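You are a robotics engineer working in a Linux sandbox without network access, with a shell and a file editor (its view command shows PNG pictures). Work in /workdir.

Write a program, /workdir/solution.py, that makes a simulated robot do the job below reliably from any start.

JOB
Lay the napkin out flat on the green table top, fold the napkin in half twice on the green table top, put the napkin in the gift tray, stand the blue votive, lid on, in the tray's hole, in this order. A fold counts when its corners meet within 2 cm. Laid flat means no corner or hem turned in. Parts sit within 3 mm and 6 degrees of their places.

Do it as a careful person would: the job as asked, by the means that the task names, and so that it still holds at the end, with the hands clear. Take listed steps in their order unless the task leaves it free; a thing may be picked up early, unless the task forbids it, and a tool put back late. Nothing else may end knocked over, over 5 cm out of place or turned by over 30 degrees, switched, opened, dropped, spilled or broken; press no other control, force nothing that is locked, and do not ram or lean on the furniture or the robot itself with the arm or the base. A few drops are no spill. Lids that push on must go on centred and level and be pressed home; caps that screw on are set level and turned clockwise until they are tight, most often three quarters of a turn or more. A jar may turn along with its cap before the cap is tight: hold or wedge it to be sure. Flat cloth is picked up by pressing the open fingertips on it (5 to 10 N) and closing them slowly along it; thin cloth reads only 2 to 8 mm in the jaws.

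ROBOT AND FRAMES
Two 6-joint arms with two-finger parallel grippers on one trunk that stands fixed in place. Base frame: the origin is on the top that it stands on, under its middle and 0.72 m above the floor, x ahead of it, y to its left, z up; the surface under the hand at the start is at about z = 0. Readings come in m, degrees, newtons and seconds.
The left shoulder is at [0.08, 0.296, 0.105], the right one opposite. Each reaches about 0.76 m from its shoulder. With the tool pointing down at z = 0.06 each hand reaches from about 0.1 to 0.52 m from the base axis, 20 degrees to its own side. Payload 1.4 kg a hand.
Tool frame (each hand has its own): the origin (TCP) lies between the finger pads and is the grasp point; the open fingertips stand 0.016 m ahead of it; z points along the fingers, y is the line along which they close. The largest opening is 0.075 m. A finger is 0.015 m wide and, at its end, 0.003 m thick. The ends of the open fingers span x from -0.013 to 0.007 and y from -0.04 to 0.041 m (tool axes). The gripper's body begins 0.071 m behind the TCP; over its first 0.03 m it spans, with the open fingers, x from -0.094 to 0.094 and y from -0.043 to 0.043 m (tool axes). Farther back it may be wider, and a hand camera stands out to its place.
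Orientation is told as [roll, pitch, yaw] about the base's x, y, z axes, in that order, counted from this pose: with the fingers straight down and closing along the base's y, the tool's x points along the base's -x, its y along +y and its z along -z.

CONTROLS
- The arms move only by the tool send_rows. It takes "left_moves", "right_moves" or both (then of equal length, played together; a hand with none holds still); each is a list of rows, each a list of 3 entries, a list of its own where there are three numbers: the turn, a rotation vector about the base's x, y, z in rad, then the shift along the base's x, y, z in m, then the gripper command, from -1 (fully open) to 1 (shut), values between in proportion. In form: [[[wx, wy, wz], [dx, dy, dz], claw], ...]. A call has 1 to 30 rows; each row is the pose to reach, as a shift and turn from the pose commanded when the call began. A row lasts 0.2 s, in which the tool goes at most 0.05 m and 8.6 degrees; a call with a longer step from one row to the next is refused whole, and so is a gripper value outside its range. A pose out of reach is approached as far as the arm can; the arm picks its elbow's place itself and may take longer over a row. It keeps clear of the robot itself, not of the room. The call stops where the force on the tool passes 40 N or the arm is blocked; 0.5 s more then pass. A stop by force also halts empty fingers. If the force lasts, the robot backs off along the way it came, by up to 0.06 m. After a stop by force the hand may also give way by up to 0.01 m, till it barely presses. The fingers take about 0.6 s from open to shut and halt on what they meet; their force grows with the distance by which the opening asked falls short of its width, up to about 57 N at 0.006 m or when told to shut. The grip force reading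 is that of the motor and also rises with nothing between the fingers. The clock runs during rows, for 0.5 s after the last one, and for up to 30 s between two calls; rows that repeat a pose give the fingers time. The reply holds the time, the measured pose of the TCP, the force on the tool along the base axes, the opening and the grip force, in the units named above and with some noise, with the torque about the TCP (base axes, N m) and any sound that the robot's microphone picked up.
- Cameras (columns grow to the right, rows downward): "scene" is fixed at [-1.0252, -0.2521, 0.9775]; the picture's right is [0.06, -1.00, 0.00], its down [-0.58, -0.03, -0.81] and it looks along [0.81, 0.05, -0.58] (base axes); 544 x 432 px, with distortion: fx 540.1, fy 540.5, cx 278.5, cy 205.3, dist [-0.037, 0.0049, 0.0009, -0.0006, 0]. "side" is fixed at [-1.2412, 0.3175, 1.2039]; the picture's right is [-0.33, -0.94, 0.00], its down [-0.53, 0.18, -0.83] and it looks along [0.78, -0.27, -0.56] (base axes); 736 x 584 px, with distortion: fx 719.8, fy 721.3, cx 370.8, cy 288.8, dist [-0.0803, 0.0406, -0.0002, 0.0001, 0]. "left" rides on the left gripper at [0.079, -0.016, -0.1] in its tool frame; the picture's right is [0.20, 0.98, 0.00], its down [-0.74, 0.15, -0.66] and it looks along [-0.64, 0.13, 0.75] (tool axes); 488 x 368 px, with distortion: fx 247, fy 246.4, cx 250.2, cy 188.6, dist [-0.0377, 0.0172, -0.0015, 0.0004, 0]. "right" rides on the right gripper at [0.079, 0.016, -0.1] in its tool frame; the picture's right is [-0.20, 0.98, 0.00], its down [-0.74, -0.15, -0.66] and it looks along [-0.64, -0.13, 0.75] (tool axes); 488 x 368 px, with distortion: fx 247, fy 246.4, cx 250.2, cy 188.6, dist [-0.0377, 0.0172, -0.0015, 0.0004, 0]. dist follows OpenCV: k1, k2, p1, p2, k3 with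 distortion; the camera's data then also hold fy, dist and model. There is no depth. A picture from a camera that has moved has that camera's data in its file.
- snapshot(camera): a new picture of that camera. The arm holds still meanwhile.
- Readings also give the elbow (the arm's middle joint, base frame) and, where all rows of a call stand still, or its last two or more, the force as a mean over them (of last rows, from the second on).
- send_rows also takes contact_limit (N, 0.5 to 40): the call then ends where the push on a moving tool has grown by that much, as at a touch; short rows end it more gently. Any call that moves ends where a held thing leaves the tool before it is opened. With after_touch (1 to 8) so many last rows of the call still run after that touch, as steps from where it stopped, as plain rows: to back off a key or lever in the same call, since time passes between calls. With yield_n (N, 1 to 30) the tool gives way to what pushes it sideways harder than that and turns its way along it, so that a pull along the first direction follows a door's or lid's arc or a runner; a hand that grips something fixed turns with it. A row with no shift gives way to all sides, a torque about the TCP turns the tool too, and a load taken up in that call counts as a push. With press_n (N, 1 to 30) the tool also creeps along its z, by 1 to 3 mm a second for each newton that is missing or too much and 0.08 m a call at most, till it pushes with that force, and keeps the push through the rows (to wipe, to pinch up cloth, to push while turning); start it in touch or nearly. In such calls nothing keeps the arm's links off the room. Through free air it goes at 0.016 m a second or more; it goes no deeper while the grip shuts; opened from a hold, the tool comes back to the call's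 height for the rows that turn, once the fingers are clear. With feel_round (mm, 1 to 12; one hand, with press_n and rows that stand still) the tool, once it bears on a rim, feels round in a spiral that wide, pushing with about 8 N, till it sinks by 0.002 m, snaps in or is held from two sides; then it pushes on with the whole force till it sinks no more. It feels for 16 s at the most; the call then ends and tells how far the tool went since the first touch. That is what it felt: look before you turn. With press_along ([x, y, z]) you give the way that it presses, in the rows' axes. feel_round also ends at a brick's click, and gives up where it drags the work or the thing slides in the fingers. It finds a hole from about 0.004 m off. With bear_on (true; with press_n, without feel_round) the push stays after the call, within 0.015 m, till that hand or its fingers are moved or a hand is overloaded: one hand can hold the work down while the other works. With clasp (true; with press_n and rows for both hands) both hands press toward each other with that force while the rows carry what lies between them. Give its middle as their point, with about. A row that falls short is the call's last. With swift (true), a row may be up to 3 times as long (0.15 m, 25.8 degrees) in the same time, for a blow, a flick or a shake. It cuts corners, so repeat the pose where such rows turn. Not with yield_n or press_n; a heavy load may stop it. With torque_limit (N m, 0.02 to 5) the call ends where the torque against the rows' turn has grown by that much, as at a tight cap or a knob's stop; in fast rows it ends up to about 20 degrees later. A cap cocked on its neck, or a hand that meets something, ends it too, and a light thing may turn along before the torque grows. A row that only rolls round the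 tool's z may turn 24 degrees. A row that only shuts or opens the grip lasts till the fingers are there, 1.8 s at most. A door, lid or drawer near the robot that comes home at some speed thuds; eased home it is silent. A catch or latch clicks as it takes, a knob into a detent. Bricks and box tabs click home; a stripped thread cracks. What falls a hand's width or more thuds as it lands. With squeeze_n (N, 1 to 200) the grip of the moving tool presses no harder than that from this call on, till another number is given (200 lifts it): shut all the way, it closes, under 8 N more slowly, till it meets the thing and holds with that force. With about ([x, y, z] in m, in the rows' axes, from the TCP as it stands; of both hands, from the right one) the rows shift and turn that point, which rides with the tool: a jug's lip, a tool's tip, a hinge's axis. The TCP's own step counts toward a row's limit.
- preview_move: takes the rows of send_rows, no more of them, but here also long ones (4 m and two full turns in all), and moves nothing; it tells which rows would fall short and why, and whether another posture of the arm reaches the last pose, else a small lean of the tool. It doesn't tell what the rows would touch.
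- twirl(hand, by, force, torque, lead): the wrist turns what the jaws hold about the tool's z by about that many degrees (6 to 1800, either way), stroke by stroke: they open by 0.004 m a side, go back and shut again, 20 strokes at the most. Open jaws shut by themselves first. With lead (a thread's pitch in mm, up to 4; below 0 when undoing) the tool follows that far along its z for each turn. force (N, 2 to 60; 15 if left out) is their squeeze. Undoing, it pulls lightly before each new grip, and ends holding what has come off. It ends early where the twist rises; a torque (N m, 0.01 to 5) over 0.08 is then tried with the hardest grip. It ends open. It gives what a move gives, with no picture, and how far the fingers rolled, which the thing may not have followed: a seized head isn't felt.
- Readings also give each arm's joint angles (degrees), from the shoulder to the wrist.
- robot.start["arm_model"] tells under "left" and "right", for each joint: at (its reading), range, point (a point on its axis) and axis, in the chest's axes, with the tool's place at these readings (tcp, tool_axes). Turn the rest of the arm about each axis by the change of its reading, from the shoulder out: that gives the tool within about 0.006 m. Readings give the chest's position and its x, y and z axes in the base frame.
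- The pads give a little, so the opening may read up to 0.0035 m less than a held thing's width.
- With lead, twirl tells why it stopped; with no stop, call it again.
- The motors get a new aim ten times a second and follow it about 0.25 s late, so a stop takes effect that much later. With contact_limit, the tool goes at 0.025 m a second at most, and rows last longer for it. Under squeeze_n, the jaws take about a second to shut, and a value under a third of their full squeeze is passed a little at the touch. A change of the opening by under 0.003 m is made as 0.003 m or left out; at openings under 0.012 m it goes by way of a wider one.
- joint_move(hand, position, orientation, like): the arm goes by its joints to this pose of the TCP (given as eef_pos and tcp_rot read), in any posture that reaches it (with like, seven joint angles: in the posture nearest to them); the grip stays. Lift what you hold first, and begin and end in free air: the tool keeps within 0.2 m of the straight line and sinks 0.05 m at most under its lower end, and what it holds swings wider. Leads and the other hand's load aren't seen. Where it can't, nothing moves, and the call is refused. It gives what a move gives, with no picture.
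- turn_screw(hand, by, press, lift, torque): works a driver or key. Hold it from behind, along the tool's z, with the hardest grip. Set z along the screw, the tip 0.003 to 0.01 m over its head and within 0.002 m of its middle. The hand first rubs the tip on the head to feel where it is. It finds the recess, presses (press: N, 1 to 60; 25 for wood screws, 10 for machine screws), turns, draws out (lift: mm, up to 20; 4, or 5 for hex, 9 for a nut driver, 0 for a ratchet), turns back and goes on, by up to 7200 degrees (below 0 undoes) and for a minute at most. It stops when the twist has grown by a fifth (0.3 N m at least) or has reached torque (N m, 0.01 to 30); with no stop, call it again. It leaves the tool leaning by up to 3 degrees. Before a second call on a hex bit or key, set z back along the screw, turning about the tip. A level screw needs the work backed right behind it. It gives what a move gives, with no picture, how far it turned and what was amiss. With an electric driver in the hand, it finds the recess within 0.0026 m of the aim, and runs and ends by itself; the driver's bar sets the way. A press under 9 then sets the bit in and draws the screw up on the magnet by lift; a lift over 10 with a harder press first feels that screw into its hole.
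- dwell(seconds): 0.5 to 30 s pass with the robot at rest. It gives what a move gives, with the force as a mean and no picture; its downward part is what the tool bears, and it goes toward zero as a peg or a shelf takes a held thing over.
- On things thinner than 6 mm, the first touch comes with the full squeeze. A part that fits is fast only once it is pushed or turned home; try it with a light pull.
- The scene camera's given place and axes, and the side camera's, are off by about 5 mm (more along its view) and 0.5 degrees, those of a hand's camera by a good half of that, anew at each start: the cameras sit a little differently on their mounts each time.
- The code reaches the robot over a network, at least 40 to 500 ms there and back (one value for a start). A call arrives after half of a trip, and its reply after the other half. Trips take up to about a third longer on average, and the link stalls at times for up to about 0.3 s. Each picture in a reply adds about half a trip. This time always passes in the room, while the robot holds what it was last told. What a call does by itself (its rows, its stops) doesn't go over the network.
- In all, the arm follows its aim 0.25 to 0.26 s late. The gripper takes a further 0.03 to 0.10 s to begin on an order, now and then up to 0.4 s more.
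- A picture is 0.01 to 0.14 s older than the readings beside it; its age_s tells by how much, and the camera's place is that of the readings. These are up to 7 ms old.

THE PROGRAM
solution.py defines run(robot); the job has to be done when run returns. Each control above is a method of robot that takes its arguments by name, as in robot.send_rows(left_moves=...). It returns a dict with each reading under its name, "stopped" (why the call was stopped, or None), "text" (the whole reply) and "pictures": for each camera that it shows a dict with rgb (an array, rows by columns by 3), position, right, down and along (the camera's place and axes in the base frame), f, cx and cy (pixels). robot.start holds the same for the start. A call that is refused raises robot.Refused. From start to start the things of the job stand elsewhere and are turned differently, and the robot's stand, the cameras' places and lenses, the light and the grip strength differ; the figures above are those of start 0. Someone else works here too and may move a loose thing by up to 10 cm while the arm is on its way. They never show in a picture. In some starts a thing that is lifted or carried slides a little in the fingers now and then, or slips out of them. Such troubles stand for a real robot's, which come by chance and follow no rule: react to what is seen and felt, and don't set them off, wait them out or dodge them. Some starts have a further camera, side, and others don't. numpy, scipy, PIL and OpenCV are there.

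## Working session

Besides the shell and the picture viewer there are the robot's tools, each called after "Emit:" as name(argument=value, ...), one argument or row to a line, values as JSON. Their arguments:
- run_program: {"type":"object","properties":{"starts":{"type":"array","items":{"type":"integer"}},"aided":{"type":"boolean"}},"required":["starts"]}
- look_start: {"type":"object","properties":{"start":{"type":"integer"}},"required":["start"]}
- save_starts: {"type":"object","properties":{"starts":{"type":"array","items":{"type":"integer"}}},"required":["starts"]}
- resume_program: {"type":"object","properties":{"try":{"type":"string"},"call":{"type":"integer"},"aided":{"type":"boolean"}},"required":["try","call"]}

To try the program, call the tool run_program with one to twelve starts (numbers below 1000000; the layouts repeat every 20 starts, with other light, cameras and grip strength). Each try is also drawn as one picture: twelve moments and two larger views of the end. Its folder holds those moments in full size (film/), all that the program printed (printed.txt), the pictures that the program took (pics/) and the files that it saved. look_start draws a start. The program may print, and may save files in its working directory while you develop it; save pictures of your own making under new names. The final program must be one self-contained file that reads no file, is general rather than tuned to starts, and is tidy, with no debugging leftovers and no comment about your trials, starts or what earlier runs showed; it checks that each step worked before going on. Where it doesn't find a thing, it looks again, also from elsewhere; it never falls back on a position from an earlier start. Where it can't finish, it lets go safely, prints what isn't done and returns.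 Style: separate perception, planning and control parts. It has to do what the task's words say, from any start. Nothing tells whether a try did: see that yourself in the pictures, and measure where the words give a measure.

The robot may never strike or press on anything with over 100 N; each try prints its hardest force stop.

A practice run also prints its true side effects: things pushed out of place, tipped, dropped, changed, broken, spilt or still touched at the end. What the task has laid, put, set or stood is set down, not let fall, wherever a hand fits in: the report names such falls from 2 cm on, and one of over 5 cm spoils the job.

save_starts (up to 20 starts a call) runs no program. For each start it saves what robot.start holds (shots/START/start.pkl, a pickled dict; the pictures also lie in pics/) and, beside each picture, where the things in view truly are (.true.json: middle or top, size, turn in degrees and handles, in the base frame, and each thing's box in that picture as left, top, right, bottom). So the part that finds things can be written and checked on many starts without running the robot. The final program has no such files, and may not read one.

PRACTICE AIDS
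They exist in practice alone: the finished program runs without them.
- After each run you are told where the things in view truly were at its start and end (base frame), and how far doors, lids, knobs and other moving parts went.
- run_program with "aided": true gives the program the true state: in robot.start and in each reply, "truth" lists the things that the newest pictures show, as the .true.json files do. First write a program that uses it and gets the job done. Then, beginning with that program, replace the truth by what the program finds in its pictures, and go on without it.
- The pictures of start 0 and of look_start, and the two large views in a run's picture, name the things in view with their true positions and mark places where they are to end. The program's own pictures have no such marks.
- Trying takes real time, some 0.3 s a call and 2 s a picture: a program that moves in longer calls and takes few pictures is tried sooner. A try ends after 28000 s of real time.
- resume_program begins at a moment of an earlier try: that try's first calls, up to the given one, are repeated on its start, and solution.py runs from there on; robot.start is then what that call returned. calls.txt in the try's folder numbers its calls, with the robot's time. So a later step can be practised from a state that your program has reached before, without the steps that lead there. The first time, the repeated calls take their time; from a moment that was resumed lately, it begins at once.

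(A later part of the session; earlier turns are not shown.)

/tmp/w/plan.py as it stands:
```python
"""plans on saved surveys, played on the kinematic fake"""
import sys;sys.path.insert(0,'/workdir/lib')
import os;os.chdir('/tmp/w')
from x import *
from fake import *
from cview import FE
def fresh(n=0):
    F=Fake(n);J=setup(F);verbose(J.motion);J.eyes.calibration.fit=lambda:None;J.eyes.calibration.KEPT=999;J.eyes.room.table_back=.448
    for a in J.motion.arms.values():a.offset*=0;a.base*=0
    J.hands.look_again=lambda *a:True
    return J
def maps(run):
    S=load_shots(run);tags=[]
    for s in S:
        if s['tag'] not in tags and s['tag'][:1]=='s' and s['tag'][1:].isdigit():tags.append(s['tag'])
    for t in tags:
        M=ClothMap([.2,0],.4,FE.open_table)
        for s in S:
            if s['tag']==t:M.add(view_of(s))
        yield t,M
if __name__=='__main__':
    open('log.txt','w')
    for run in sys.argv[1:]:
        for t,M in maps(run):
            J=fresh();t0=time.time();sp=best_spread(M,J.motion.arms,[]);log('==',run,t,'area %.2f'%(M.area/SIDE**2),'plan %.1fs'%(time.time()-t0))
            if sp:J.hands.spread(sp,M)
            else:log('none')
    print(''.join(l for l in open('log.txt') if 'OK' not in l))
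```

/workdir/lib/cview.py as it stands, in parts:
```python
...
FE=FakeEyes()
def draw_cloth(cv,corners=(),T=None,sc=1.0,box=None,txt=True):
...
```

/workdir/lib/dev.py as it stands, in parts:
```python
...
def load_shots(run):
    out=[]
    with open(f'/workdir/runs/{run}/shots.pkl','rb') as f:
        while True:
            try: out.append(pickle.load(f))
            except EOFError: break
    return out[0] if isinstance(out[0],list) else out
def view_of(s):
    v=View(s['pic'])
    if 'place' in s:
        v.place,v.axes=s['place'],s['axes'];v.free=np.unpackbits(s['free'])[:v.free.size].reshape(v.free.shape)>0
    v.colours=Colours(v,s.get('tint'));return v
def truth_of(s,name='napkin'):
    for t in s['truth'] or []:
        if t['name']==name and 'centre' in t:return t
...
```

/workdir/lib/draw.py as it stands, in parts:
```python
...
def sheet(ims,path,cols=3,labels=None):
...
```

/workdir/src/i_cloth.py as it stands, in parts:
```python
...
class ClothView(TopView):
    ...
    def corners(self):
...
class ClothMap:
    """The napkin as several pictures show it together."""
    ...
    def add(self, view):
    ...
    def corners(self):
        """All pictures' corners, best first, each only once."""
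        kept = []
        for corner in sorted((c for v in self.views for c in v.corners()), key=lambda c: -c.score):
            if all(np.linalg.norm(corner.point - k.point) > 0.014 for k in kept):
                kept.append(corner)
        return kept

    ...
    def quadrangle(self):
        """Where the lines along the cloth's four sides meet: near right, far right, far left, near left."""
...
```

View /workdir/view/a.png

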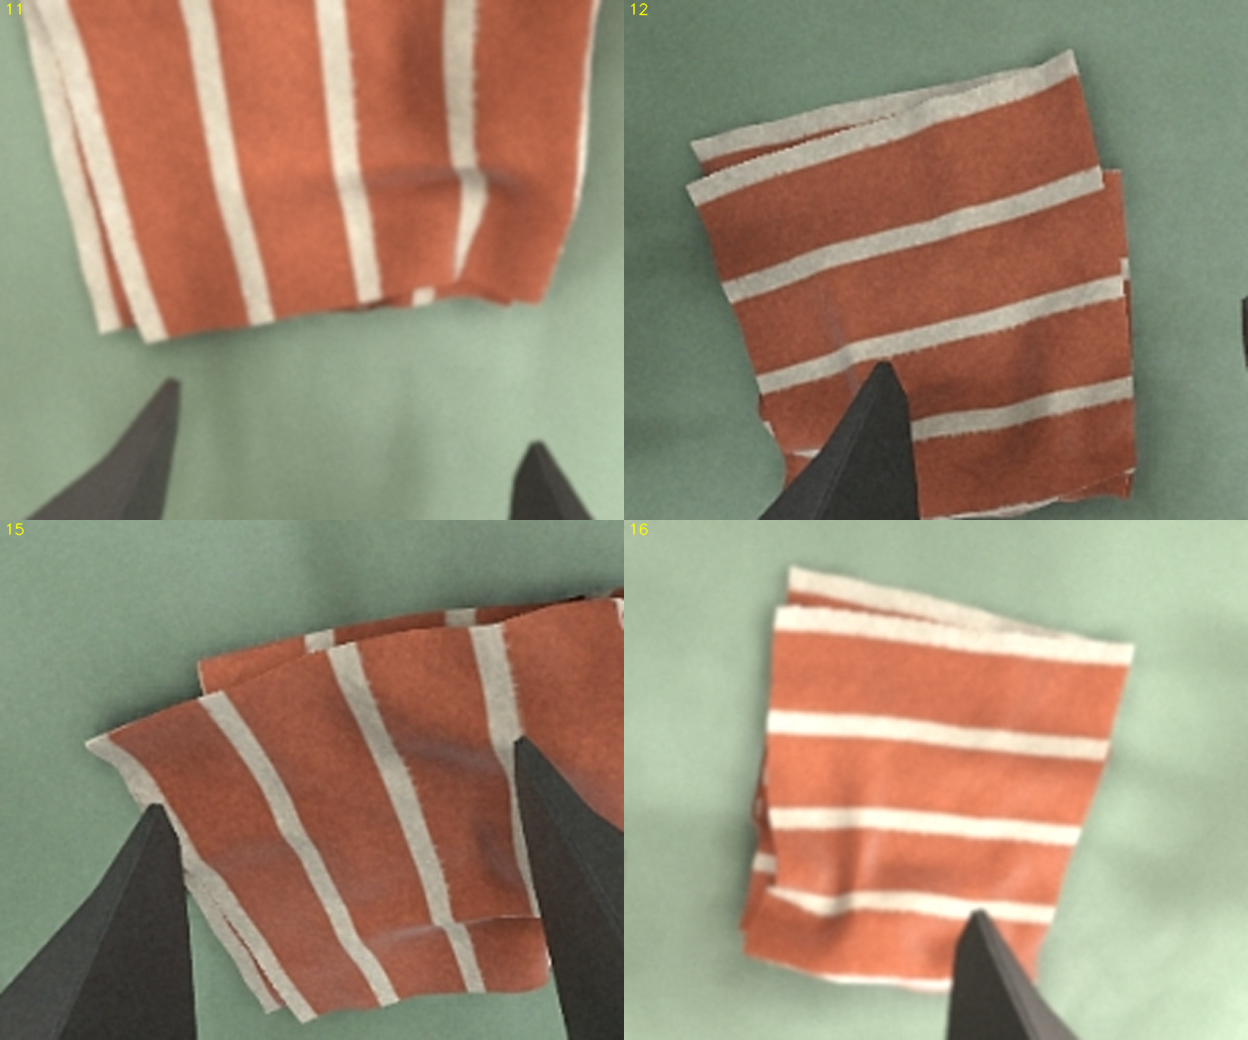

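```bash
cd /workdir; cat lib/cview.py lib/draw.py; cat src/i_cloth.py; cat > /tmp/w/z.py <<'E'
import sys;sys.path.insert(0,'/workdir/lib')
from cview import *
S=load_shots('042_start4');ims=[]
for t in('s0','s1','s2'):
    ss=[s for s in S if s['tag']==t];M=ClothMap([.2,0],.36,FE.open_table)
    for s in ss:M.add(view_of(s))
    b=M.quadrangle();print(t,(b*1000).round().tolist())
    for cv in M.views[:3]:ims.append(draw_cloth(cv,M.corners(),truth_of(ss[-1]),sc=1.1,box=[.04,.41,-.22,.22]))
sheet(ims,'/workdir/view/a.png',3)
E
python /tmp/w/z.py
```

```text
from dev import *
from draw import sheet
class FakeEyes(Eyes):
    def __init__(s,dy=0):
        class Rb: start=S0
        s.motion=Motion(Rb,MODEL);s.calibration=type('K',(),dict(extent=np.array([-.052,.446,-1.005+dy,.366+dy])))
FE=FakeEyes()
def draw_cloth(cv,corners=(),T=None,sc=1.0,box=None,txt=True):
    im=cv.layer(cv.view.rgb).copy();im[~cv.seen]//=2
    im=cv2.resize(im,None,fx=sc,fy=sc,interpolation=cv2.INTER_CUBIC)
    im=np.ascontiguousarray(im.transpose(1,0,2)[::-1,::-1]);N=im.shape[0]
    def px(p): q=(np.asarray(p[:2])-cv.origin)/cv.CELL*sc;return (int(N-1-q[1]),int(N-1-q[0]))
    for c in corners:
        col=(255,255,0) if c.score>.5 else (0,255,255) if c.score>.25 else (90,90,90)
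        for k,s in enumerate(c.sides): cv2.line(im,px(c.point),px(c.point+s*.02),(0,0,0) if k==c.hemmed_side and c.score>.25 else col,1,cv2.LINE_AA)
        if c.score>.1 and txt: cv2.putText(im,f"{c.score:.2f}{'W' if c.hem else 'O'}",tuple(np.add(px(c.point-c.inward*.016),[-20,4]).tolist()),0,.38,col,1,cv2.LINE_AA)
    if T:
        for k,p in enumerate(T['own_corners']):
            p=np.array(p);e=cv.view.place;g=e+(p-e)*(e[2]-cv.z)/(e[2]-p[2]);q=px(g);cv2.circle(im,q,2,(0,0,255),-1);cv2.putText(im,f'{k}'+(f'^{p[2]*1000:.0f}' if p[2]>.005 else ''),(q[0]+4,q[1]-3),0,.38,(0,0,255),1,cv2.LINE_AA)
    if box is not None:
        a,b=px([box[1],box[3]]),px([box[0],box[2]]);im=im[max(a[1],0):b[1],max(a[0],0):b[0]]
    return im
import numpy as np, cv2
from cam import Cam
def seg(a,b,n=30): return np.linspace(a,b,n)
def circ(c,r,n=40): t=np.linspace(0,2*np.pi,n); return np.c_[c[0]+r*np.cos(t),c[1]+r*np.sin(t),np.full(n,c[2])]
def rect(x0,x1,y0,y1,z): P=np.array([[x0,y0,z],[x1,y0,z],[x1,y1,z],[x0,y1,z],[x0,y0,z]]); return np.vstack([seg(P[i],P[i+1]) for i in range(4)])
def overlay(cam,curves,sc=1,col=(0,255,255),im=None):
    if im is None: im=cv2.resize(cam.rgb,None,fx=sc,fy=sc,interpolation=cv2.INTER_CUBIC)
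    for P in curves:
        P=np.atleast_2d(P);q=(P-cam.C)@cam.R.T; ok=(q[:,2]>0.02)&(np.hypot(q[:,0],q[:,1])<1.6*q[:,2])
        uv=(cam.proj(P)+.5)*sc-.5
        if len(P)==1 and ok[0]: cv2.circle(im,tuple((uv[0]*16).astype(int)),3*16,col,1,cv2.LINE_AA,4)
        for i in range(len(P)-1):
            if ok[i] and ok[i+1]: cv2.line(im,tuple((uv[i]*16).astype(int)),tuple((uv[i+1]*16).astype(int)),col,1,cv2.LINE_AA,4)
    return im
def sheet(ims,path,cols=3,labels=None):
    h=max(i.shape[0] for i in ims);w=max(i.shape[1] for i in ims);rows=-(-len(ims)//cols)
    W=np.zeros((rows*h,cols*w,3),np.uint8)
    for k,i in enumerate(ims):
        i=np.ascontiguousarray(i if i.ndim==3 else np.dstack([i]*3)).copy()
        cv2.putText(i,str(k if labels is None else labels[k]),(4,14),0,.5,(255,255,0),1,cv2.LINE_AA)
        W[k//cols*h:k//cols*h+i.shape[0],k%cols*w:k%cols*w+i.shape[1]]=i
    cv2.imwrite(path,W[:,:,::-1])
SIDE = 0.312                             # the napkin
STRIPE_PERIOD, STRIPE_WIDTH = 0.039, 0.0097


class TopView:
    """A picture laid onto a level plane, one cell a millimetre; x runs along the columns."""

    CELL = 0.001

    def __init__(self, view, centre, reach, z=0.001):
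        self.view, self.z = view, z
        self.origin = np.asarray(centre[:2], float) - reach
        steps = np.arange(0, 2 * reach, self.CELL)
        self.points = np.dstack(np.meshgrid(steps + self.origin[0], steps + self.origin[1], [z]))
        self.pixels = view.project(self.points).astype(np.float32)
        self.seen = view.shows(self.pixels)
        self.red, self.blue, self.light = (self.layer(x) for x in (view.colours.red, view.colours.blue, view.colours.light))

    def layer(self, image):
        return cv2.remap(image, self.pixels, None, cv2.INTER_LINEAR)

    def at(self, layer, xy):
        return sample_at(layer.astype(np.float32, copy=False), (np.asarray(xy) - self.origin) / self.CELL)

    def outline(self, mask):
        """The mask's outer contours, anticlockwise, with points a millimetre apart."""
        loops = []
        for contour in cv2.findContours(mask.astype(np.uint8), cv2.RETR_EXTERNAL, cv2.CHAIN_APPROX_NONE)[0]:
            if len(contour) > 40:
                points = ndimage.gaussian_filter1d(contour[::-1, 0] * self.CELL + self.origin, 1.2, axis=0, mode="wrap")
                arc = np.r_[0, np.cumsum(np.linalg.norm(np.diff(points, axis=0), axis=1))]
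                even = np.arange(0, arc[-1], self.CELL)
                loops.append(np.c_[np.interp(even, arc, points[:, 0]), np.interp(even, arc, points[:, 1])])
        return loops


class Corner:
    """A pointed place of the cloth's outline. `sides` are the directions of its two edges, the
    cloth lying to the left of the first; `score` tells how much it looks like a corner of the napkin."""

    def __init__(self, point, sides, score, hem, hemmed_side, eye):
        self.point, self.sides, self.score = point, sides, score
        self.hem, self.hemmed_side = hem, hemmed_side     # white hem or not; the side that the stripes run along
        self.eye = eye

    @property
    def inward(self):
        return unit(self.sides.sum(0))


class ClothView(TopView):
    """The napkin in one picture."""

    def __init__(self, view, centre, reach, open_table, z=0.001):
        super().__init__(view, centre, reach, z)
        self.seen &= open_table(self.points, view.place)
        self._mend_clipping()
        orange = (self.red > 0.5) & (self.blue > -0.45 * self.red) & self.seen
        orange = cv2.morphologyEx(orange.astype(np.uint8), cv2.MORPH_OPEN, np.ones((3, 3), np.uint8))
        near = cv2.distanceTransform(1 - orange, cv2.DIST_L2, 3) < 0.016 / self.CELL
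        self.cloth = ndimage.binary_opening((self.red > 0.135) & near & self.seen, iterations=2)
        self.table = self.seen & (self.red < 0.135)
        self.area = self.cloth.sum() * self.CELL ** 2

    def _mend_clipping(self):
        """Where the picture clips, white stripes lose their hue, and glare on the table looks like them."""
        level = self.layer(self.view.colours.brightest)
        disc = cv2.getStructuringElement(cv2.MORPH_ELLIPSE, (17, 17))
        glare = cv2.morphologyEx(((level > 226) & (self.red < 0.3)).astype(np.uint8), cv2.MORPH_OPEN, disc)
        glare = ndimage.binary_dilation(glare, iterations=6) & (self.red < 0.3)
        self.red = np.where(glare, 0.0, np.maximum(self.red, 0.25 * np.clip((level - 226) / 20, 0, 1))).astype(np.float32)

    def edge_line(self, points):
        """A point and the direction of the line through a piece of outline, and how far the piece strays from it."""
        along = unit(points[-1] - points[0])
        outward, steps = np.array([along[1], -along[0]]), np.arange(-0.005, 0.0041, 0.0005)
        points = points + half_way(self.at(self.red, points[:, None] + steps[:, None] * outward), steps)[:, None] * outward
        middle = points.mean(0)
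        direction = np.linalg.svd(points - middle, full_matrices=False)[2][0]
        direction *= np.sign(direction @ along)
        return middle, direction, float(np.std((points - middle) @ left_of(direction)))

    def corners(self):
        found = []
        for loop in self.outline(self.cloth):
            ahead, behind = np.roll(loop, -11, 0) - loop, np.roll(loop, 11, 0) - loop
            angle = (np.arctan2(behind[:, 1], behind[:, 0]) - np.arctan2(ahead[:, 1], ahead[:, 0])) % (2 * np.pi)
            for i in np.nonzero((angle == ndimage.minimum_filter1d(angle, 21, mode="wrap")) & (angle < np.radians(135)))[0]:
                around = np.roll(loop, 30 - i, 0)[:61]
                outside = loop[i] + 0.006 * np.array([heading(a) for a in np.linspace(0, 6.28, 12)])
                if len(around) == 61 and self.at(self.seen, outside).min() > 0.5:
                    found.append(self._judge(around))
        return sorted(found, key=lambda c: -c.score)

    def _judge(self, around):
        """The corner at the middle of 61 points of outline."""
        (a, first, stray_a), (b, second, stray_b) = self.edge_line(around[35:50]), self.edge_line(around[11:26])
        sides, apex = np.array([first, -second]), around[30]
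        angle = (bearing(sides[1]) - bearing(sides[0])) % (2 * np.pi)
        point = apex
        if np.radians(50) < angle < np.radians(140):
            point = crossing(a, first, b, second)
        blunt = max((apex - point) @ unit(sides.sum(0)) - 0.003, 0.0)
        if blunt > 0.003:
            point = apex
        steps = np.arange(0.003, 0.046, 0.0015)
        u, v = np.meshgrid(steps, steps, indexing="ij")
        patch = point + u[..., None] * sides[0] + v[..., None] * sides[1]
        red = self.at(self.red, patch)
        whiteness = np.clip((np.percentile(red, 75) * 0.93 - red) / 0.36, 0, 1)
        weight = np.exp(-(u * u + v * v) / (2 * 0.02 ** 2)) * self.at(self.seen, patch)
        missing = np.average(red < 0.135, weights=weight + 1e-9)
        fits = []
        for hemmed_side, depth in enumerate((v, u)):
            for hem in (True, False):
                phase = wrap((depth if hem else -depth) - STRIPE_WIDTH / 2, STRIPE_PERIOD)
                phase = np.where(hem | (depth > STRIPE_WIDTH), phase, 1.0)
                white = np.clip((STRIPE_WIDTH / 2 - np.abs(phase)) / 0.004 + 0.5, 0, 1)
                fits.append((np.average(np.abs(white - whiteness), weights=weight + 1e-9), hem, hemmed_side))
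        misfit, hem, hemmed_side = min(fits)
        faults = np.array([(angle - np.pi / 2) / np.radians(14), blunt / 0.002, max(stray_a, stray_b) / 0.0009,
                           misfit / 0.2, missing / 0.2])
        corner = Corner(point, sides, float(1 / (1 + 0.25 * faults @ faults) ** 2), hem, hemmed_side, self.view.place)
        corner.faults = faults
        return corner


class ClothMap:
    """The napkin as several pictures show it together."""

    def __init__(self, centre, reach, open_table):
        self.centre, self.reach, self.open_table = centre, reach, open_table
        self.views = []

    def add(self, view):
        latest = ClothView(view, self.centre, self.reach, self.open_table)
        self.views.append(latest)
        self.table = np.any([v.table for v in self.views], axis=0)
        self.cloth = np.any([v.cloth for v in self.views], axis=0) & ~self.table
        if self.cloth.any():
            self.cloth &= largest_part(ndimage.binary_dilation(self.cloth, iterations=25))
        self.points = latest.points[self.cloth]
        self.area = self.cloth.sum() * latest.CELL ** 2

    def unseen_rim(self):
        """Points next to the cloth that no picture has shown yet."""
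        grid = self.views[0]
        rim = ndimage.binary_dilation(self.cloth, iterations=10) & ~np.any([v.seen for v in self.views], axis=0)
        points = grid.points[rim]
        return points[self.open_table(points, np.array([0.2, 0.0, 1.0]))]

    def corners(self):
        """All pictures' corners, best first, each only once."""
        kept = []
        for corner in sorted((c for v in self.views for c in v.corners()), key=lambda c: -c.score):
            if all(np.linalg.norm(corner.point - k.point) > 0.014 for k in kept):
                kept.append(corner)
        return kept

    def edge_from(self, corner, side):
        """The outline from a corner on, along one of its sides, for as long as it leads away from it."""
        loops = self.views[0].outline(self.cloth)
        if not loops:
            return np.zeros((0, 2))
        loop = min(loops, key=lambda points: np.linalg.norm(points - corner.point, axis=1).min())[::1 - 2 * side]
        points = np.roll(loop, -np.argmin(np.linalg.norm(loop - corner.point, axis=1)), 0)[:340]
        distance = np.linalg.norm(points - corner.point, axis=1)
        astray = np.nonzero((np.maximum.accumulate(distance) > distance + 0.006)
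                            | (distance < 0.8 * np.arange(len(points)) * TopView.CELL - 0.012))[0]
        return points[:astray[0]] if len(astray) else points

    def has_moved(self, view, tolerance):
        """Whether a new picture shows bare table well inside the cloth's outline."""
        inside = cv2.distanceTransform(self.cloth.astype(np.uint8), cv2.DIST_L2, 3) > tolerance / TopView.CELL
        return np.sum(inside & ClothView(view, self.centre, self.reach, self.open_table).table) > 300

    def rectangle(self):
        """The smallest rectangle round the cloth: its corners, anticlockwise, and the share that the cloth fills."""
        box = cv2.boxPoints(cv2.minAreaRect(self.points[:, :2].astype(np.float32) * 1000)).astype(float) / 1000
        box = box[np.argsort([bearing(p - box.mean(0)) for p in box])]
        return box, self.area / np.prod(np.linalg.norm(box[1:3] - box[:2], axis=1) + TopView.CELL)

    def quadrangle(self):
        """Where the lines along the cloth's four sides meet: near right, far right, far left, near left."""
        box, outline = self.rectangle()[0], np.vstack(self.views[0].outline(self.cloth))
        lines = []
        for start, end in zip(box, np.roll(box, -1, 0)):
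            along = unit(end - start)
            share, depth = (outline - start) @ along / np.linalg.norm(end - start), (outline - start) @ left_of(along)
            points = outline[(np.abs(share - 0.5) < 0.42) & (depth < 0.04)]
            line = cv2.fitLine(points.astype(np.float32) * 1000, cv2.DIST_L1, 0, 0.01, 0.01)[:, 0] if len(points) > 40 else None
            lines.append((start, along) if line is None else (line[2:] / 1000, line[:2].astype(float)))
        return np.array([crossing(*lines[i - 1], *lines[i]) for i in range(4)])
s0 [[68.0, -154.0], [389.0, -147.0], [369.0, 162.0], [65.0, 160.0]]
s1 [[199.0, -206.0], [353.0, -153.0], [244.0, 153.0], [94.0, 100.0]]
s2 [[137.0, -69.0], [308.0, -81.0], [298.0, 92.0], [127.0, 82.0]]
```

View /workdir/view/a.png

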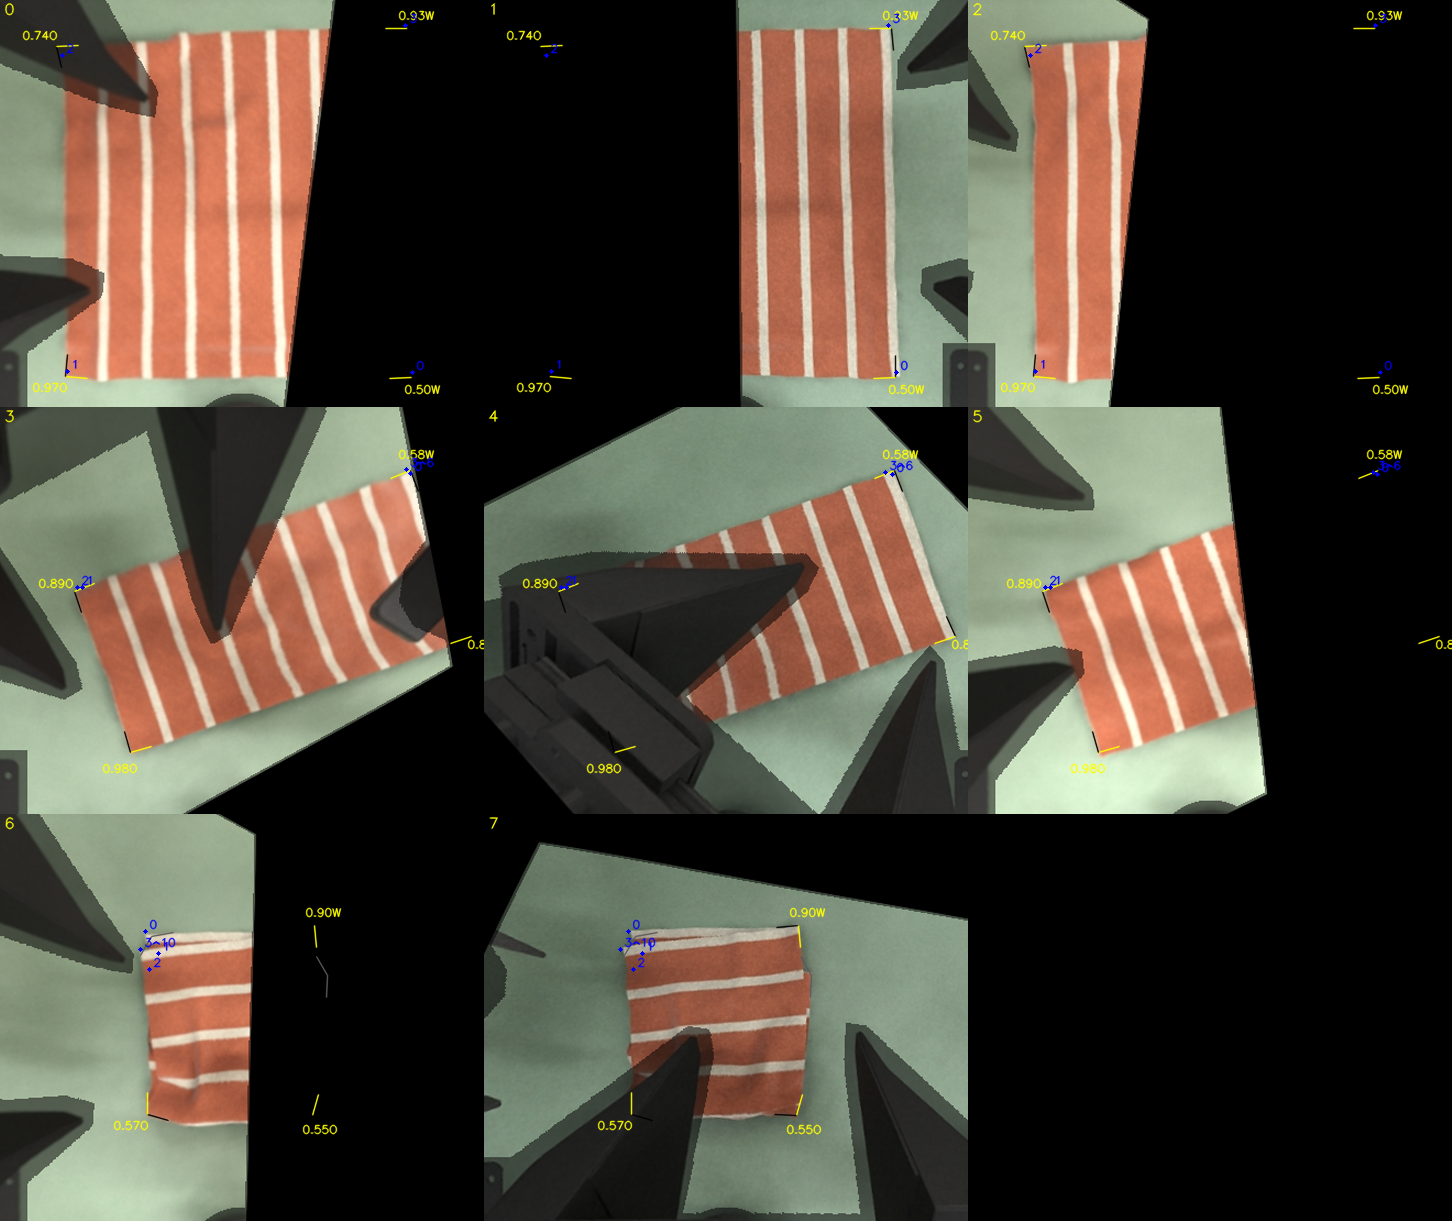

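```bash
cd /workdir; cat src/b_kin.py | sed -n 1,175p; ls runs/037_start4 runs/037_start4/film runs/039_start4/pics | head -60
```

```text
class Chain:
    """Kinematics of one arm, and the balls that stand for its links. Joint angles may be stacks."""

    # centre (tool frame) and radius: fingers, their rails, the gripper's body and the camera
    HAND_BALLS = np.array([
        [0.002, 0.024, -0.022, 0.022], [0.002, -0.024, -0.022, 0.022],
        [-0.020, 0.050, -0.055, 0.025], [-0.020, -0.050, -0.055, 0.025],
        [-0.075, 0.045, -0.068, 0.020], [-0.075, -0.045, -0.068, 0.020],
        [-0.044, 0.000, -0.095, 0.048], [0.083, 0.0, -0.106, 0.028], [0.035, 0.0, -0.112, 0.018]])

    def __init__(self, model, chest):
        self.rest = np.radians(np.array(model["at"])[JOINTS])
        limits = np.radians(np.array(model["range"])[JOINTS])
        self.low, self.high = limits[:, 0], limits[:, 1]
        self.points = np.array(model["point"])[JOINTS] + chest
        axes = np.array(model["axis"])[JOINTS]
        self.axes = axes / np.linalg.norm(axes, axis=1, keepdims=True)
        self.skew = np.array([np.cross(np.eye(3), a) for a in self.axes])
        self.skew2 = self.skew @ self.skew
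        self.tcp = np.array(model["tcp"]) + chest
        u, _, vt = np.linalg.svd(np.array(model["tool_axes"]).T)
        self.tool = u @ vt
        self.foot = self.points[0][:2]
        self.sense = np.sign(self.axes[0, 2])        # the two arms count their turns in opposite ways
        shoulder, elbow, wrist, motor, roll = self.points[1:]
        outward = unit(self.axes[4] * (self.axes[4] @ (motor - roll)))
        balls = [(shoulder + (elbow - shoulder) * s, 0.04, 1) for s in (0.2, 0.45, 0.7)]
        balls += [(elbow, 0.055, 1)] + [(elbow + (wrist - elbow) * s, 0.045, 2) for s in (0.35, 0.7)]
        balls += [(wrist, 0.042, 2), (motor + 0.02 * outward, 0.046, 3), (roll, 0.04, 4)]
        balls += [(self.tcp + self.tool @ b[:3], b[3], 5) for b in self.HAND_BALLS]
        self.ball_centre, self.ball_radius, self.ball_link = (np.array(column) for column in zip(*balls))
        self.ball_finger = np.isin(np.arange(len(balls)), len(balls) - len(self.HAND_BALLS) + np.arange(2))

    def frames(self, q):
        """The turn and shift of each link from where it is at the model's readings."""
        change = (q - self.rest)[..., None, None]
        spins = np.eye(3) + np.sin(change) * self.skew + (1 - np.cos(change)) * self.skew2
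        slides = self.points[:, :, None] - spins @ self.points[:, :, None]
        turns, shifts = spins.copy(), slides.copy()
        for i in range(1, 6):
            shifts[..., i, :, :] = shifts[..., i - 1, :, :] + turns[..., i - 1, :, :] @ slides[..., i, :, :]
            turns[..., i, :, :] = turns[..., i - 1, :, :] @ spins[..., i, :, :]
        return turns, shifts[..., 0]

    def pose(self, q):
        turns, shifts = self.frames(q)
        return turns[..., 5, :, :] @ self.tcp + shifts[..., 5, :], turns[..., 5, :, :] @ self.tool

    def state(self, q, base=0.0):
        """TCP, tool axes, a point and the direction of each joint's axis, and the balls' centres."""
        turns, shifts = self.frames(q)
        shifts = shifts + base
        points = (turns @ self.points[:, :, None])[..., 0] + shifts
        axes = (turns @ self.axes[:, :, None])[..., 0]
        balls = (turns[..., self.ball_link, :, :] @ self.ball_centre[:, :, None])[..., 0] + shifts[..., self.ball_link, :]
        hand = turns[..., 5, :, :]
        return hand @ self.tcp + shifts[..., 5, :], hand @ self.tool, points, axes, balls


class Room:
    """What the links must keep off: the table, the wall with its sill, the mast and the arms' feet."""

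    SILL_DEPTH, WALL_GAP = 0.058, 0.012
    MAST_FOOT_RADIUS = 0.05

    def __init__(self, table_back, feet):
        self.table_back = table_back
        posts = [([0.0, 0.0, 0.03], [-0.17, 0.0, 0.56], 0.03), (np.zeros(3), UP * 0.04, self.MAST_FOOT_RADIUS)]
        posts += [(at_height(f, 0.0), at_height(f, 0.11), 0.06) for f in feet]
        self.roots, self.tops, self.radii = (np.array(column, float) for column in zip(*posts))
        self.margins = np.r_[0.003, 0.008, [0.022] * len(posts)]

    def gaps(self, centres):
        """Room left between each centre and each obstacle, and the direction that leads away from it."""
        span, offset = self.tops - self.roots, centres[..., None, :] - self.roots
        offset = offset - span * np.clip(np.sum(offset * span, -1) / np.sum(span * span, -1), 0, 1)[..., None]
        length = np.linalg.norm(offset, axis=-1)
        rise = np.clip((centres[..., 2] - 0.075) / 0.07, 0, 1)        # under the sill there is room up to the wall
        depth = self.WALL_GAP + (self.SILL_DEPTH - self.WALL_GAP) * rise * rise * (3 - 2 * rise)
        slope = (self.SILL_DEPTH - self.WALL_GAP) * 6 * rise * (1 - rise) / 0.07
        planes = np.stack([centres[..., 2], self.table_back - depth - centres[..., 0]], -1)
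        normals = np.stack([np.broadcast_to(UP, centres.shape), [-1.0, 0.0, 0.0] - slope[..., None] * UP], -2)
        return (np.concatenate([planes, length - self.radii], -1) - self.margins,
                np.concatenate([normals, offset / length[..., None]], -2))


class Arm:
    """One arm in true joint angles: the motors' readings plus the calibrated offsets."""

    LIMIT_MARGIN = np.radians(2.0)
    OWN_MARGIN, NEIGHBOUR_MARGIN = 0.022, 0.008

    def __init__(self, model, chest):
        self.chain = Chain(model, chest)
        self.offset, self.base = np.zeros(6), np.zeros(3)
        self.room = None

    def limits(self):
        """The joints' ranges, less the postures that are stretched out or folded back."""
        low = np.maximum(self.chain.low + self.LIMIT_MARGIN, np.radians([-180, -42, 32, -180, 15, -180]))
        high = np.minimum(self.chain.high - self.LIMIT_MARGIN, np.radians([180, 180, 165, 180, 165, 180]))
        return low + self.offset, high + self.offset

    def read_pose(self, q):
        return self.chain.pose(q - self.offset)

    def tip(self, q):
        position, axes = self.chain.pose(q)
        return position + self.base + axes @ TIP, axes

    def balls(self, q):
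        return self.chain.state(q, self.base)[4]

    def facing(self, xy):
        """The yaw at which the hand faces away from its own foot."""
        return bearing(np.asarray(xy[:2]) - self.chain.foot)

    def easy_axes(self, point, yaw):
        """Tool axes at that yaw, leant away from the foot as far as the wrist needs at that place."""
        outward, outreach = heading(self.facing(point)), np.linalg.norm(point[:2] - self.chain.foot)
        lean = outward * np.clip(2.6 * (point[2] - 0.14) + 2.4 * max(outreach - 0.36, 0.0), 0.0, 1.3)
        lean[0] = max(lean[0], min(5.0 * (point[0] - self.room.table_back + 0.21), 1.0))
        return tool_axes(yaw, lean)

    def guess(self, point):
        return np.r_[self.chain.sense * self.facing(point), np.radians([15.0, 95.0, 70.0, 90.0, 0.0])]

    def _gaps(self, balls, neighbour):
        """For the balls from the forearm on: room left to each obstacle, and the way out."""
        chain = self.chain
        moving, upper = chain.ball_link >= 2, chain.ball_link == 1
        centres, radii = balls[..., moving, :], chain.ball_radius[moving, None]
        gaps, away = self.room.gaps(centres)
        gaps[..., chain.ball_finger[moving], 0] = 1.0        # the fingers may touch the table
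        own_reach = np.where(chain.ball_link[moving, None] == 5, chain.ball_radius[upper] + self.OWN_MARGIN, -1.0)
        obstacles = [(balls[..., None, upper, :], own_reach)]
        if neighbour is not None:
            obstacles.append((neighbour[..., None, :, :], chain.ball_radius + self.NEIGHBOUR_MARGIN))
        for others, reach in obstacles:
            apart = centres[..., None, :] - others
            length = np.linalg.norm(apart, axis=-1)
            gaps = np.concatenate([gaps, length - reach], -1)
            away = np.concatenate([away, apart / length[..., None]], -2)
        return gaps - radii, away

    def clearance(self, q, neighbour):
        """The least room that each posture leaves; `neighbour` holds the other arm's balls."""
        _, _, points, _, balls = self.chain.state(q, self.base)
        facing = self.chain.sense * q[..., 0]
        outreach = (points[..., 5, :2] - self.chain.foot) * np.stack([np.cos(facing), np.sin(facing)], -1)
        return np.minimum(self._gaps(balls, neighbour)[0].min((-1, -2)), outreach.sum(-1) - 0.06)

    def room_beside(self, q, neighbour):
        """The room between this arm's links and the other arm's balls."""
        apart = np.linalg.norm(self.balls(q)[..., None, :] - neighbour[..., None, :, :], axis=-1)
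        return (apart - self.chain.ball_radius[:, None] - self.chain.ball_radius).min((-1, -2))

    def reach(self, point, axes):
        """Joint angles for a stack of tool axes with the fingertips at `point` (one, or a stack), and which of them do it."""
        low, high = self.limits()
        q = np.tile(self.guess(np.reshape(point, (-1, 3)).mean(0)), (len(axes), 1))
        q[:, 5] = wrap(q[0, 0] - self.chain.sense * np.arctan2(-axes[:, 0, 1], axes[:, 1, 1]))
        for _ in range(14):
            q = np.clip(q, low, high)
            position, tool, points, spins, _ = self.chain.state(q, self.base)
            tip = position + tool @ TIP
            error = np.c_[point - tip, 0.2 * turn_vector(axes @ np.swapaxes(tool, 1, 2))]
            slopes = np.concatenate([np.cross(spins, tip[:, None] - points), 0.2 * spins], -1)
            step = np.linalg.solve(slopes @ np.swapaxes(slopes, 1, 2) + 1e-5 * np.eye(6), slopes @ error[..., None])[..., 0]
            q = q + step * np.minimum(1.0, 0.5 / (np.abs(step).max(1, keepdims=True) + 1e-12))
        return np.clip(q, low, high), np.linalg.norm(error, axis=1) < 0.001

    def follow(self, point, wanted, q, neighbour, stiff=1.0):
        """Joint angles near q that put the fingertips at `point`, with the tool as near to `wanted` as
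        limits and obstacles allow. Returns them with the miss in metres."""
runs/037_start4:
calls.txt
film
film.png
log.txt
pics
printed.txt
shots.pkl
solution.py

runs/037_start4/film:
00_314s.png
01_314s.png
02_333s.png
03_333s.png
04_333s.png
05_333s.png
06_352s.png
07_352s.png
08_352s.png
09_352s.png
10_368s.png
11_368s.png

runs/039_start4/pics:
187_left.json
187_left.png
188_left.json
188_left.png
191_left.json
191_left.png
193_left.json
193_left.png
195_left.json
195_left.png
197_left.json
197_left.png
199_left.json
199_left.png
202_left.json
202_left.png
204_left.json
204_left.png
206_left.json
206_left.png
208_left.json
208_left.png
210_left.json
210_left.png
212_left.json
212_left.png
215_left.json
215_left.png
217_left.json
217_left.png
219_left.json
219_left.png
221_left.json
221_left.png
```

```bash
cd /workdir; cat > /tmp/w/z.py <<'E'
import sys;sys.path.insert(0,'/workdir/lib')
from cview import *
S=load_shots('037_start4');ims=[];lab=[]
for i,s in enumerate(S):
    print(i,s['tag'],s['cam'],end='; ')
    if s['tag'] in('B','top2','end2','fold2') and s['cam'] in HANDS:ims.append(s['pic']['rgb']);lab.append(f"{i} {s['tag']} {s['cam']}")
sheet(ims[:9],'/workdir/view/a.png',3,lab)
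E
python /tmp/w/z.py
```

```text
0 A right; 1 B left; 2 top2 left; 3 end2 left; 4 end2 right; 5 fold2 left; 6 fold2 right; 
```

View /workdir/view/a.png

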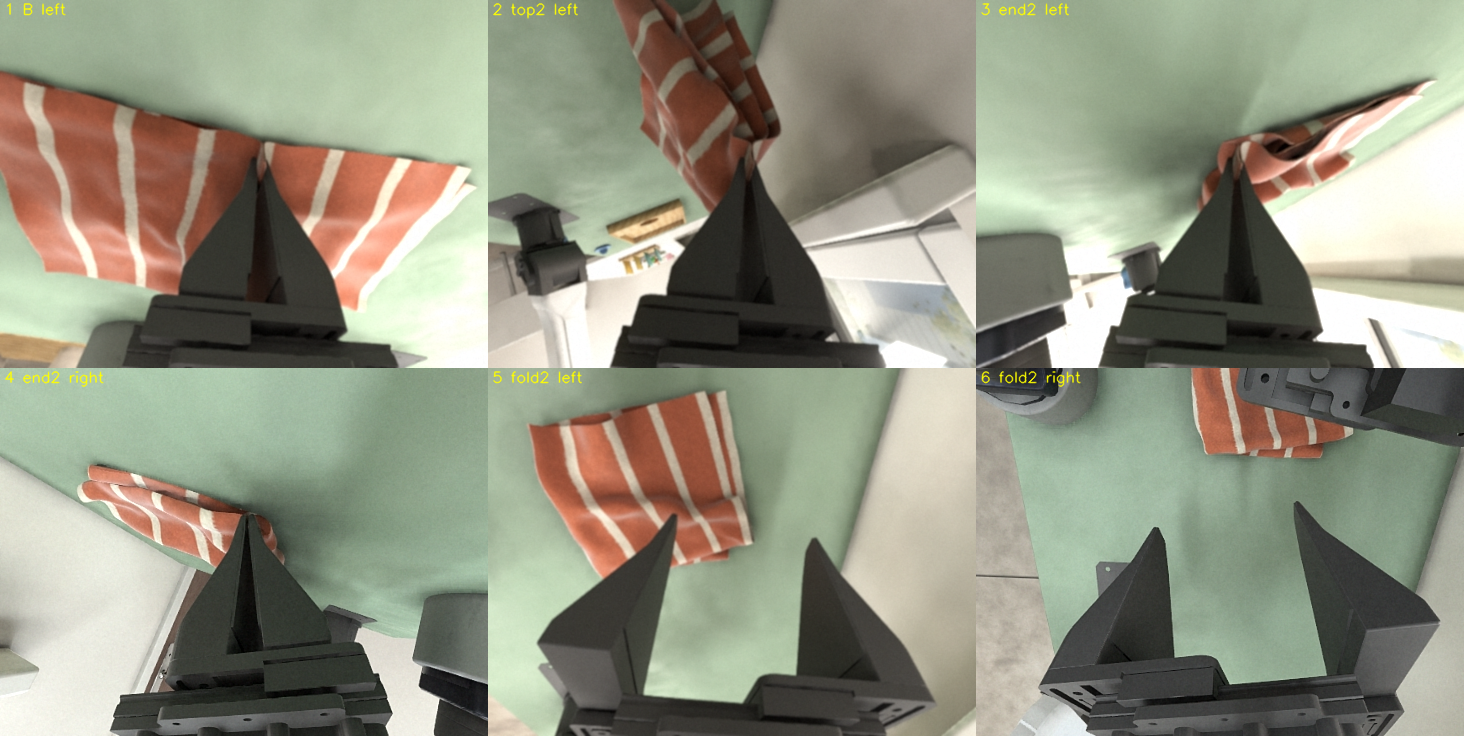

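```bash
cd /workdir; cat /tmp/w/plan2.py lib/fake.py; sed -n 175,245p src/b_kin.py; grep -n "def variant" -A14 lib/x.py
```

```text
import sys;sys.path.insert(0,'/tmp/w')
from plan import *
open('log.txt','w')
J=fresh();m,H=J.motion,J.hands
def rect(c,a,l,w):return np.array([np.array(c)+sx*w/2*heading(a)+sy*l/2*heading(a+np.pi/2) for sx,sy in((-1,-1),(1,-1),(1,1),(-1,1))])
def th(r,st,**k):
    log('   at',*[f"{h[0]} {mm(m.aim(h)[0])} dev {np.degrees(np.linalg.norm(turn_vector(st[-1][h].axes@m.aim(h)[1].T))):.0f}" for h in HANDS])
wrapm(H,'through',th)
for da in (0,.08,-.08):
    H.fold(first_fold(rect([.22,0],da,.31,.305)),True)
    J.eyes.look({h:disc_points([.22,SIGN[h]*.08],.1) for h in HANDS})
    H.fold(second_fold(rect([.222,-.028],R(18)+da,.312,.157)),True)
    J.eyes.look({h:disc_points([.22,SIGN[h]*.08],.1) for h in HANDS})
    tray=Pose([.21,-.67,0],turn(UP*np.pi/2));H.park(L)
    d=Delivery(m.arms[Rr],rect([.215,.01],da,.16,.158),tray);H.slide(Rr,d,True);log('slid',m.aim(Rr)[0]);d=Delivery(m.arms[Rr],rect([.25,-.21],da,.16,.158),tray);log(d.slide);H.deliver(Rr,d,True,tray,lambda:(log('  before',m.aim(Rr)[0],np.degrees(yaw_of(m.aim(Rr)[1]))),tray)[1]);log(m.aim(Rr)[0],np.degrees(yaw_of(m.aim(Rr)[1])),m.aim(Rr)[1][:,2])
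    J.eyes.look({h:disc_points([.22,SIGN[h]*.08],.1) for h in HANDS})
print(open('log.txt').read())
"""kinematic stand-in for the robot: checks rows and returns saved pictures"""
from dev import *
class Fake:
    class Refused(Exception):pass
    def __init__(s,n=0):
        s.start=pickle.load(open(f'/workdir/shots/{n}/start.pkl','rb'));s.m=Motion(s,MODEL);s.r=slim(s.start);s.q={h:s.m.read_joints(h) for h in HANDS};s.worst=1
        s.cams={h:HandCamera(View(s.start['pictures'][h]),*s.m.arms[h].chain.pose(s.q[h])) for h in HANDS}
        for a in s.m.arms.values():a.room=Room(3,[])if 0 else Room(3,[np.array([5,5.])])
    def send_rows(s,left_moves=None,right_moves=None,**o):
        for h,rows in(('left',left_moves),('right',right_moves)):
            if not rows:continue
            a=s.m.arms[h];p0,r0=a.chain.pose(s.q[h]);pp,pr=p0,r0;assert len(rows)<=30
            for w,d,c in rows:
                p,r=p0+d,turn(w)@r0;k=3 if o.get('swift') else 1;assert np.linalg.norm(p-pp)<.05*k and np.linalg.norm(turn_vector(r@pr.T))<R(8.6)*k;pp,pr=p,r
                for _ in range(8):
                    pos,ax,pts,sp,_b=a.chain.state(s.q[h]);J=np.vstack([np.cross(sp,pos-pts).T,sp.T]);s.q[h]=s.q[h]+np.linalg.lstsq(J,np.r_[p-pos,turn_vector(r@ax.T)],rcond=1e-3)[0]
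                if 'contact_limit' in o and a.tip(s.q[h])[0][2]<.003:break
            s.r[h+'_eef_pos']=list(a.chain.pose(s.q[h])[0]);s.r[h+'_joint angles']=list(np.insert(np.degrees(s.q[h]),2,0));s.r[h+'_opening']=max((1-c)/2*.075,.0015)
        s.r['clock']=round(s.r['clock']+.2*len(left_moves or right_moves)+.7,1);s.r['stopped']='touch' if 'contact_limit' in o else None
        return dict(s.r)
    def snapshot(s,camera):
        p=dict(s.start['pictures'][camera])
        if camera in HANDS:
            pos,ax=s.m.arms[camera].chain.pose(s.q[camera]);c=s.cams[camera];p['position']=pos+ax@c.place;p['right'],p['down'],p['along']=c.axes@ax.T
            v=View(p);u=np.dstack(np.meshgrid(np.arange(488.),np.arange(368.)));P=v.on_level(u.reshape(-1,2)).reshape(368,488,3)
            img=np.zeros((368,488,3),np.uint8)+np.uint8([150,140,135]);img[(P[...,0]>-.052)&(P[...,0]<.446)&(P[...,1]>-1.005)&(P[...,1]<.366)]=[140,158,138]
            cen,ang=s.napkin;Q=(P[...,:2]-cen)@np.array([heading(ang),heading(ang+np.pi/2)]).T+.15;ins=np.all((Q>0)&(Q<.3),-1)
            img[ins]=[200,105,80];img[ins&(Q[...,0]%.0375<.0094)]=[225,205,190];p['rgb']=cv2.GaussianBlur(img,(0,0),.8)
        return dict(pictures={camera:p})
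    napkin=(np.array([.207,0]),.0)
def verbose(m):
    old=m.go
    def go(goals,speed=.18,least_rows=1,**o):
        P,miss=m.plan(goals,speed,least_rows)
        if miss>.004:
            print('MISS',round(miss,3))
            for i in range(0,len(next(iter(P.values()))) if miss>.012 else 0,3):
                print('  ',*[f"{h[0]} {m.arms[h].tip(P[h][i][0])[0]} {np.degrees(P[h][i][0]).round()} {m.arms[h].clearance(P[h][i][0],m.arms[OTHER[h]].balls(P[OTHER[h]][i][0]) if OTHER[h] in P else m.balls(OTHER[h])):.3f}" for h in P])
        return old(goals,speed,least_rows,**o)
    m.go=go
        limits and obstacles allow. Returns them with the miss in metres."""
        chain, (low, high) = self.chain, self.limits()
        moving, weight = np.nonzero(chain.ball_link >= 2)[0], 0.006 * stiff

        def linearise(q):
            position, axes, points, spins, balls = chain.state(q, self.base)
            tip = position + axes @ TIP
            gaps, away = self._gaps(balls, neighbour)
            near = np.nonzero(gaps < 0.03)
            ball = moving[near[0]]
            pushes = np.sum(np.cross(spins, balls[ball, None] - points) * away[near][:, None], -1)
            pushes *= np.arange(6) <= chain.ball_link[ball, None]
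            error = np.r_[point - tip, weight * turn_vector(wanted @ axes.T)]
            slopes = np.vstack([np.cross(spins, tip - points).T, weight * spins.T])
            gaps = np.r_[0.5 * gaps[near], 3 * (q - low), 3 * (high - q)]
            pushes = np.vstack([0.5 * pushes, 3 * np.eye(6), -3 * np.eye(6)])
            return error @ error + np.sum(np.minimum(gaps, 0) ** 2), error, slopes, gaps, pushes

        damping, state = 2e-6, linearise(q)
        for _ in range(40):
            cost, error, slopes, gaps, pushes = state
            active = gaps < 0
            for _ in range(6):
                J = np.vstack([slopes, pushes[active]])
                step = np.linalg.solve(J.T @ J + damping * np.eye(6), J.T @ np.r_[error, -gaps[active]])
                before, active = active, gaps + pushes @ step < 0
                if np.array_equal(before, active):
                    break
            size = np.abs(step).max()
            step *= min(1.0, 0.15 / (size + 1e-12))
            trial = linearise(q + step)
            if trial[0] < cost:
                q, state, damping = q + step, trial, max(damping / 3, 2e-6)
            else:
                damping *= 8
            if size < 5e-4:
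                break
        return q, float(np.linalg.norm(state[1][:3]) - 2 * min(state[3].min(), 0.0))

    def route(self, start, goal, neighbour, floor):
        """Postures through which straight moves of the joints lead to `goal`, clear of everything and
        with the fingers above `floor`; None if none are found."""
        def room(q):
            tip, axes = self.tip(q)
            return np.minimum(self.clearance(q, neighbour), tip[..., 2] - 0.04 * np.abs(axes[..., 2, 1]) - floor)

        def clear(a, b, samples):
            share = np.linspace(0, 1, samples + 2)[1:-1, None, None]
            allowed = np.minimum(room(a), 0) * (1 - share[..., 0]) + np.minimum(room(b), 0) * share[..., 0] - 0.003
            return np.all(room(a + (b - a) * share) > allowed, axis=0)

        def length(a, b):
            return np.linalg.norm((b - a) * [1.3, 1.0, 1.0, 0.8, 0.8, 0.6], axis=-1)

        if clear(start[None], goal[None], 30)[0]:
            return [goal]
        random = np.random.default_rng(0)
        for spread in (0.25, 0.45, 0.8):
            vias = start + (goal - start) * random.uniform(0, 1, (400, 1)) + random.normal(0, spread, (400, 6))
            vias = np.clip(vias, *self.limits())
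            vias = vias[room(vias) > 0.005]
            vias = vias[np.argsort(length(start, vias) + length(vias, goal))][:150]
            if not len(vias):
                continue
            first, last = vias[clear(start[None], vias, 12)], vias[clear(vias, goal[None], 12)]
            pairs = sorted(((a, b) for a in first[:15] for b in last[:15]),
                           key=lambda p: length(start, p[0]) + length(*p) + length(p[1], goal))
            for a, b in pairs[:60]:
                if clear(np.array([start, a, b]), np.array([a, b, goal]), 30).all():
                    return [a, b, goal]
        return None
86:def variant(name):
87-    n=0
88-    while True:
89-        try: os.makedirs(f'/workdir/data/var/{name}/{n}');log('VARIANT',n);return n
90-        except FileExistsError: n+=1
91-def pair_at(c,line,half,z,apart,tilt=0,yawoff=None):
92-    """hands on a line through c; left at the + end. tilt: fingers point to the right of the line"""
93-    out={}
94-    for h in HANDS:
95-        g=lambda v:v[h] if isinstance(v,dict) else v
96-        yaw=line-(np.pi if h==L else 0)+(g(yawoff) if yawoff else 0)
97-        out[h]=Move(at_height(np.asarray(c)+SIGN[h]*half*heading(line),z),lean_axes(yaw,-g(apart),heading(line-np.pi/2)*g(tilt)))
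98-    return out
99-def thru(m,*st,**o):
100-    r=m.go({h:[s[h] for s in st] for h in HANDS},**o)
```

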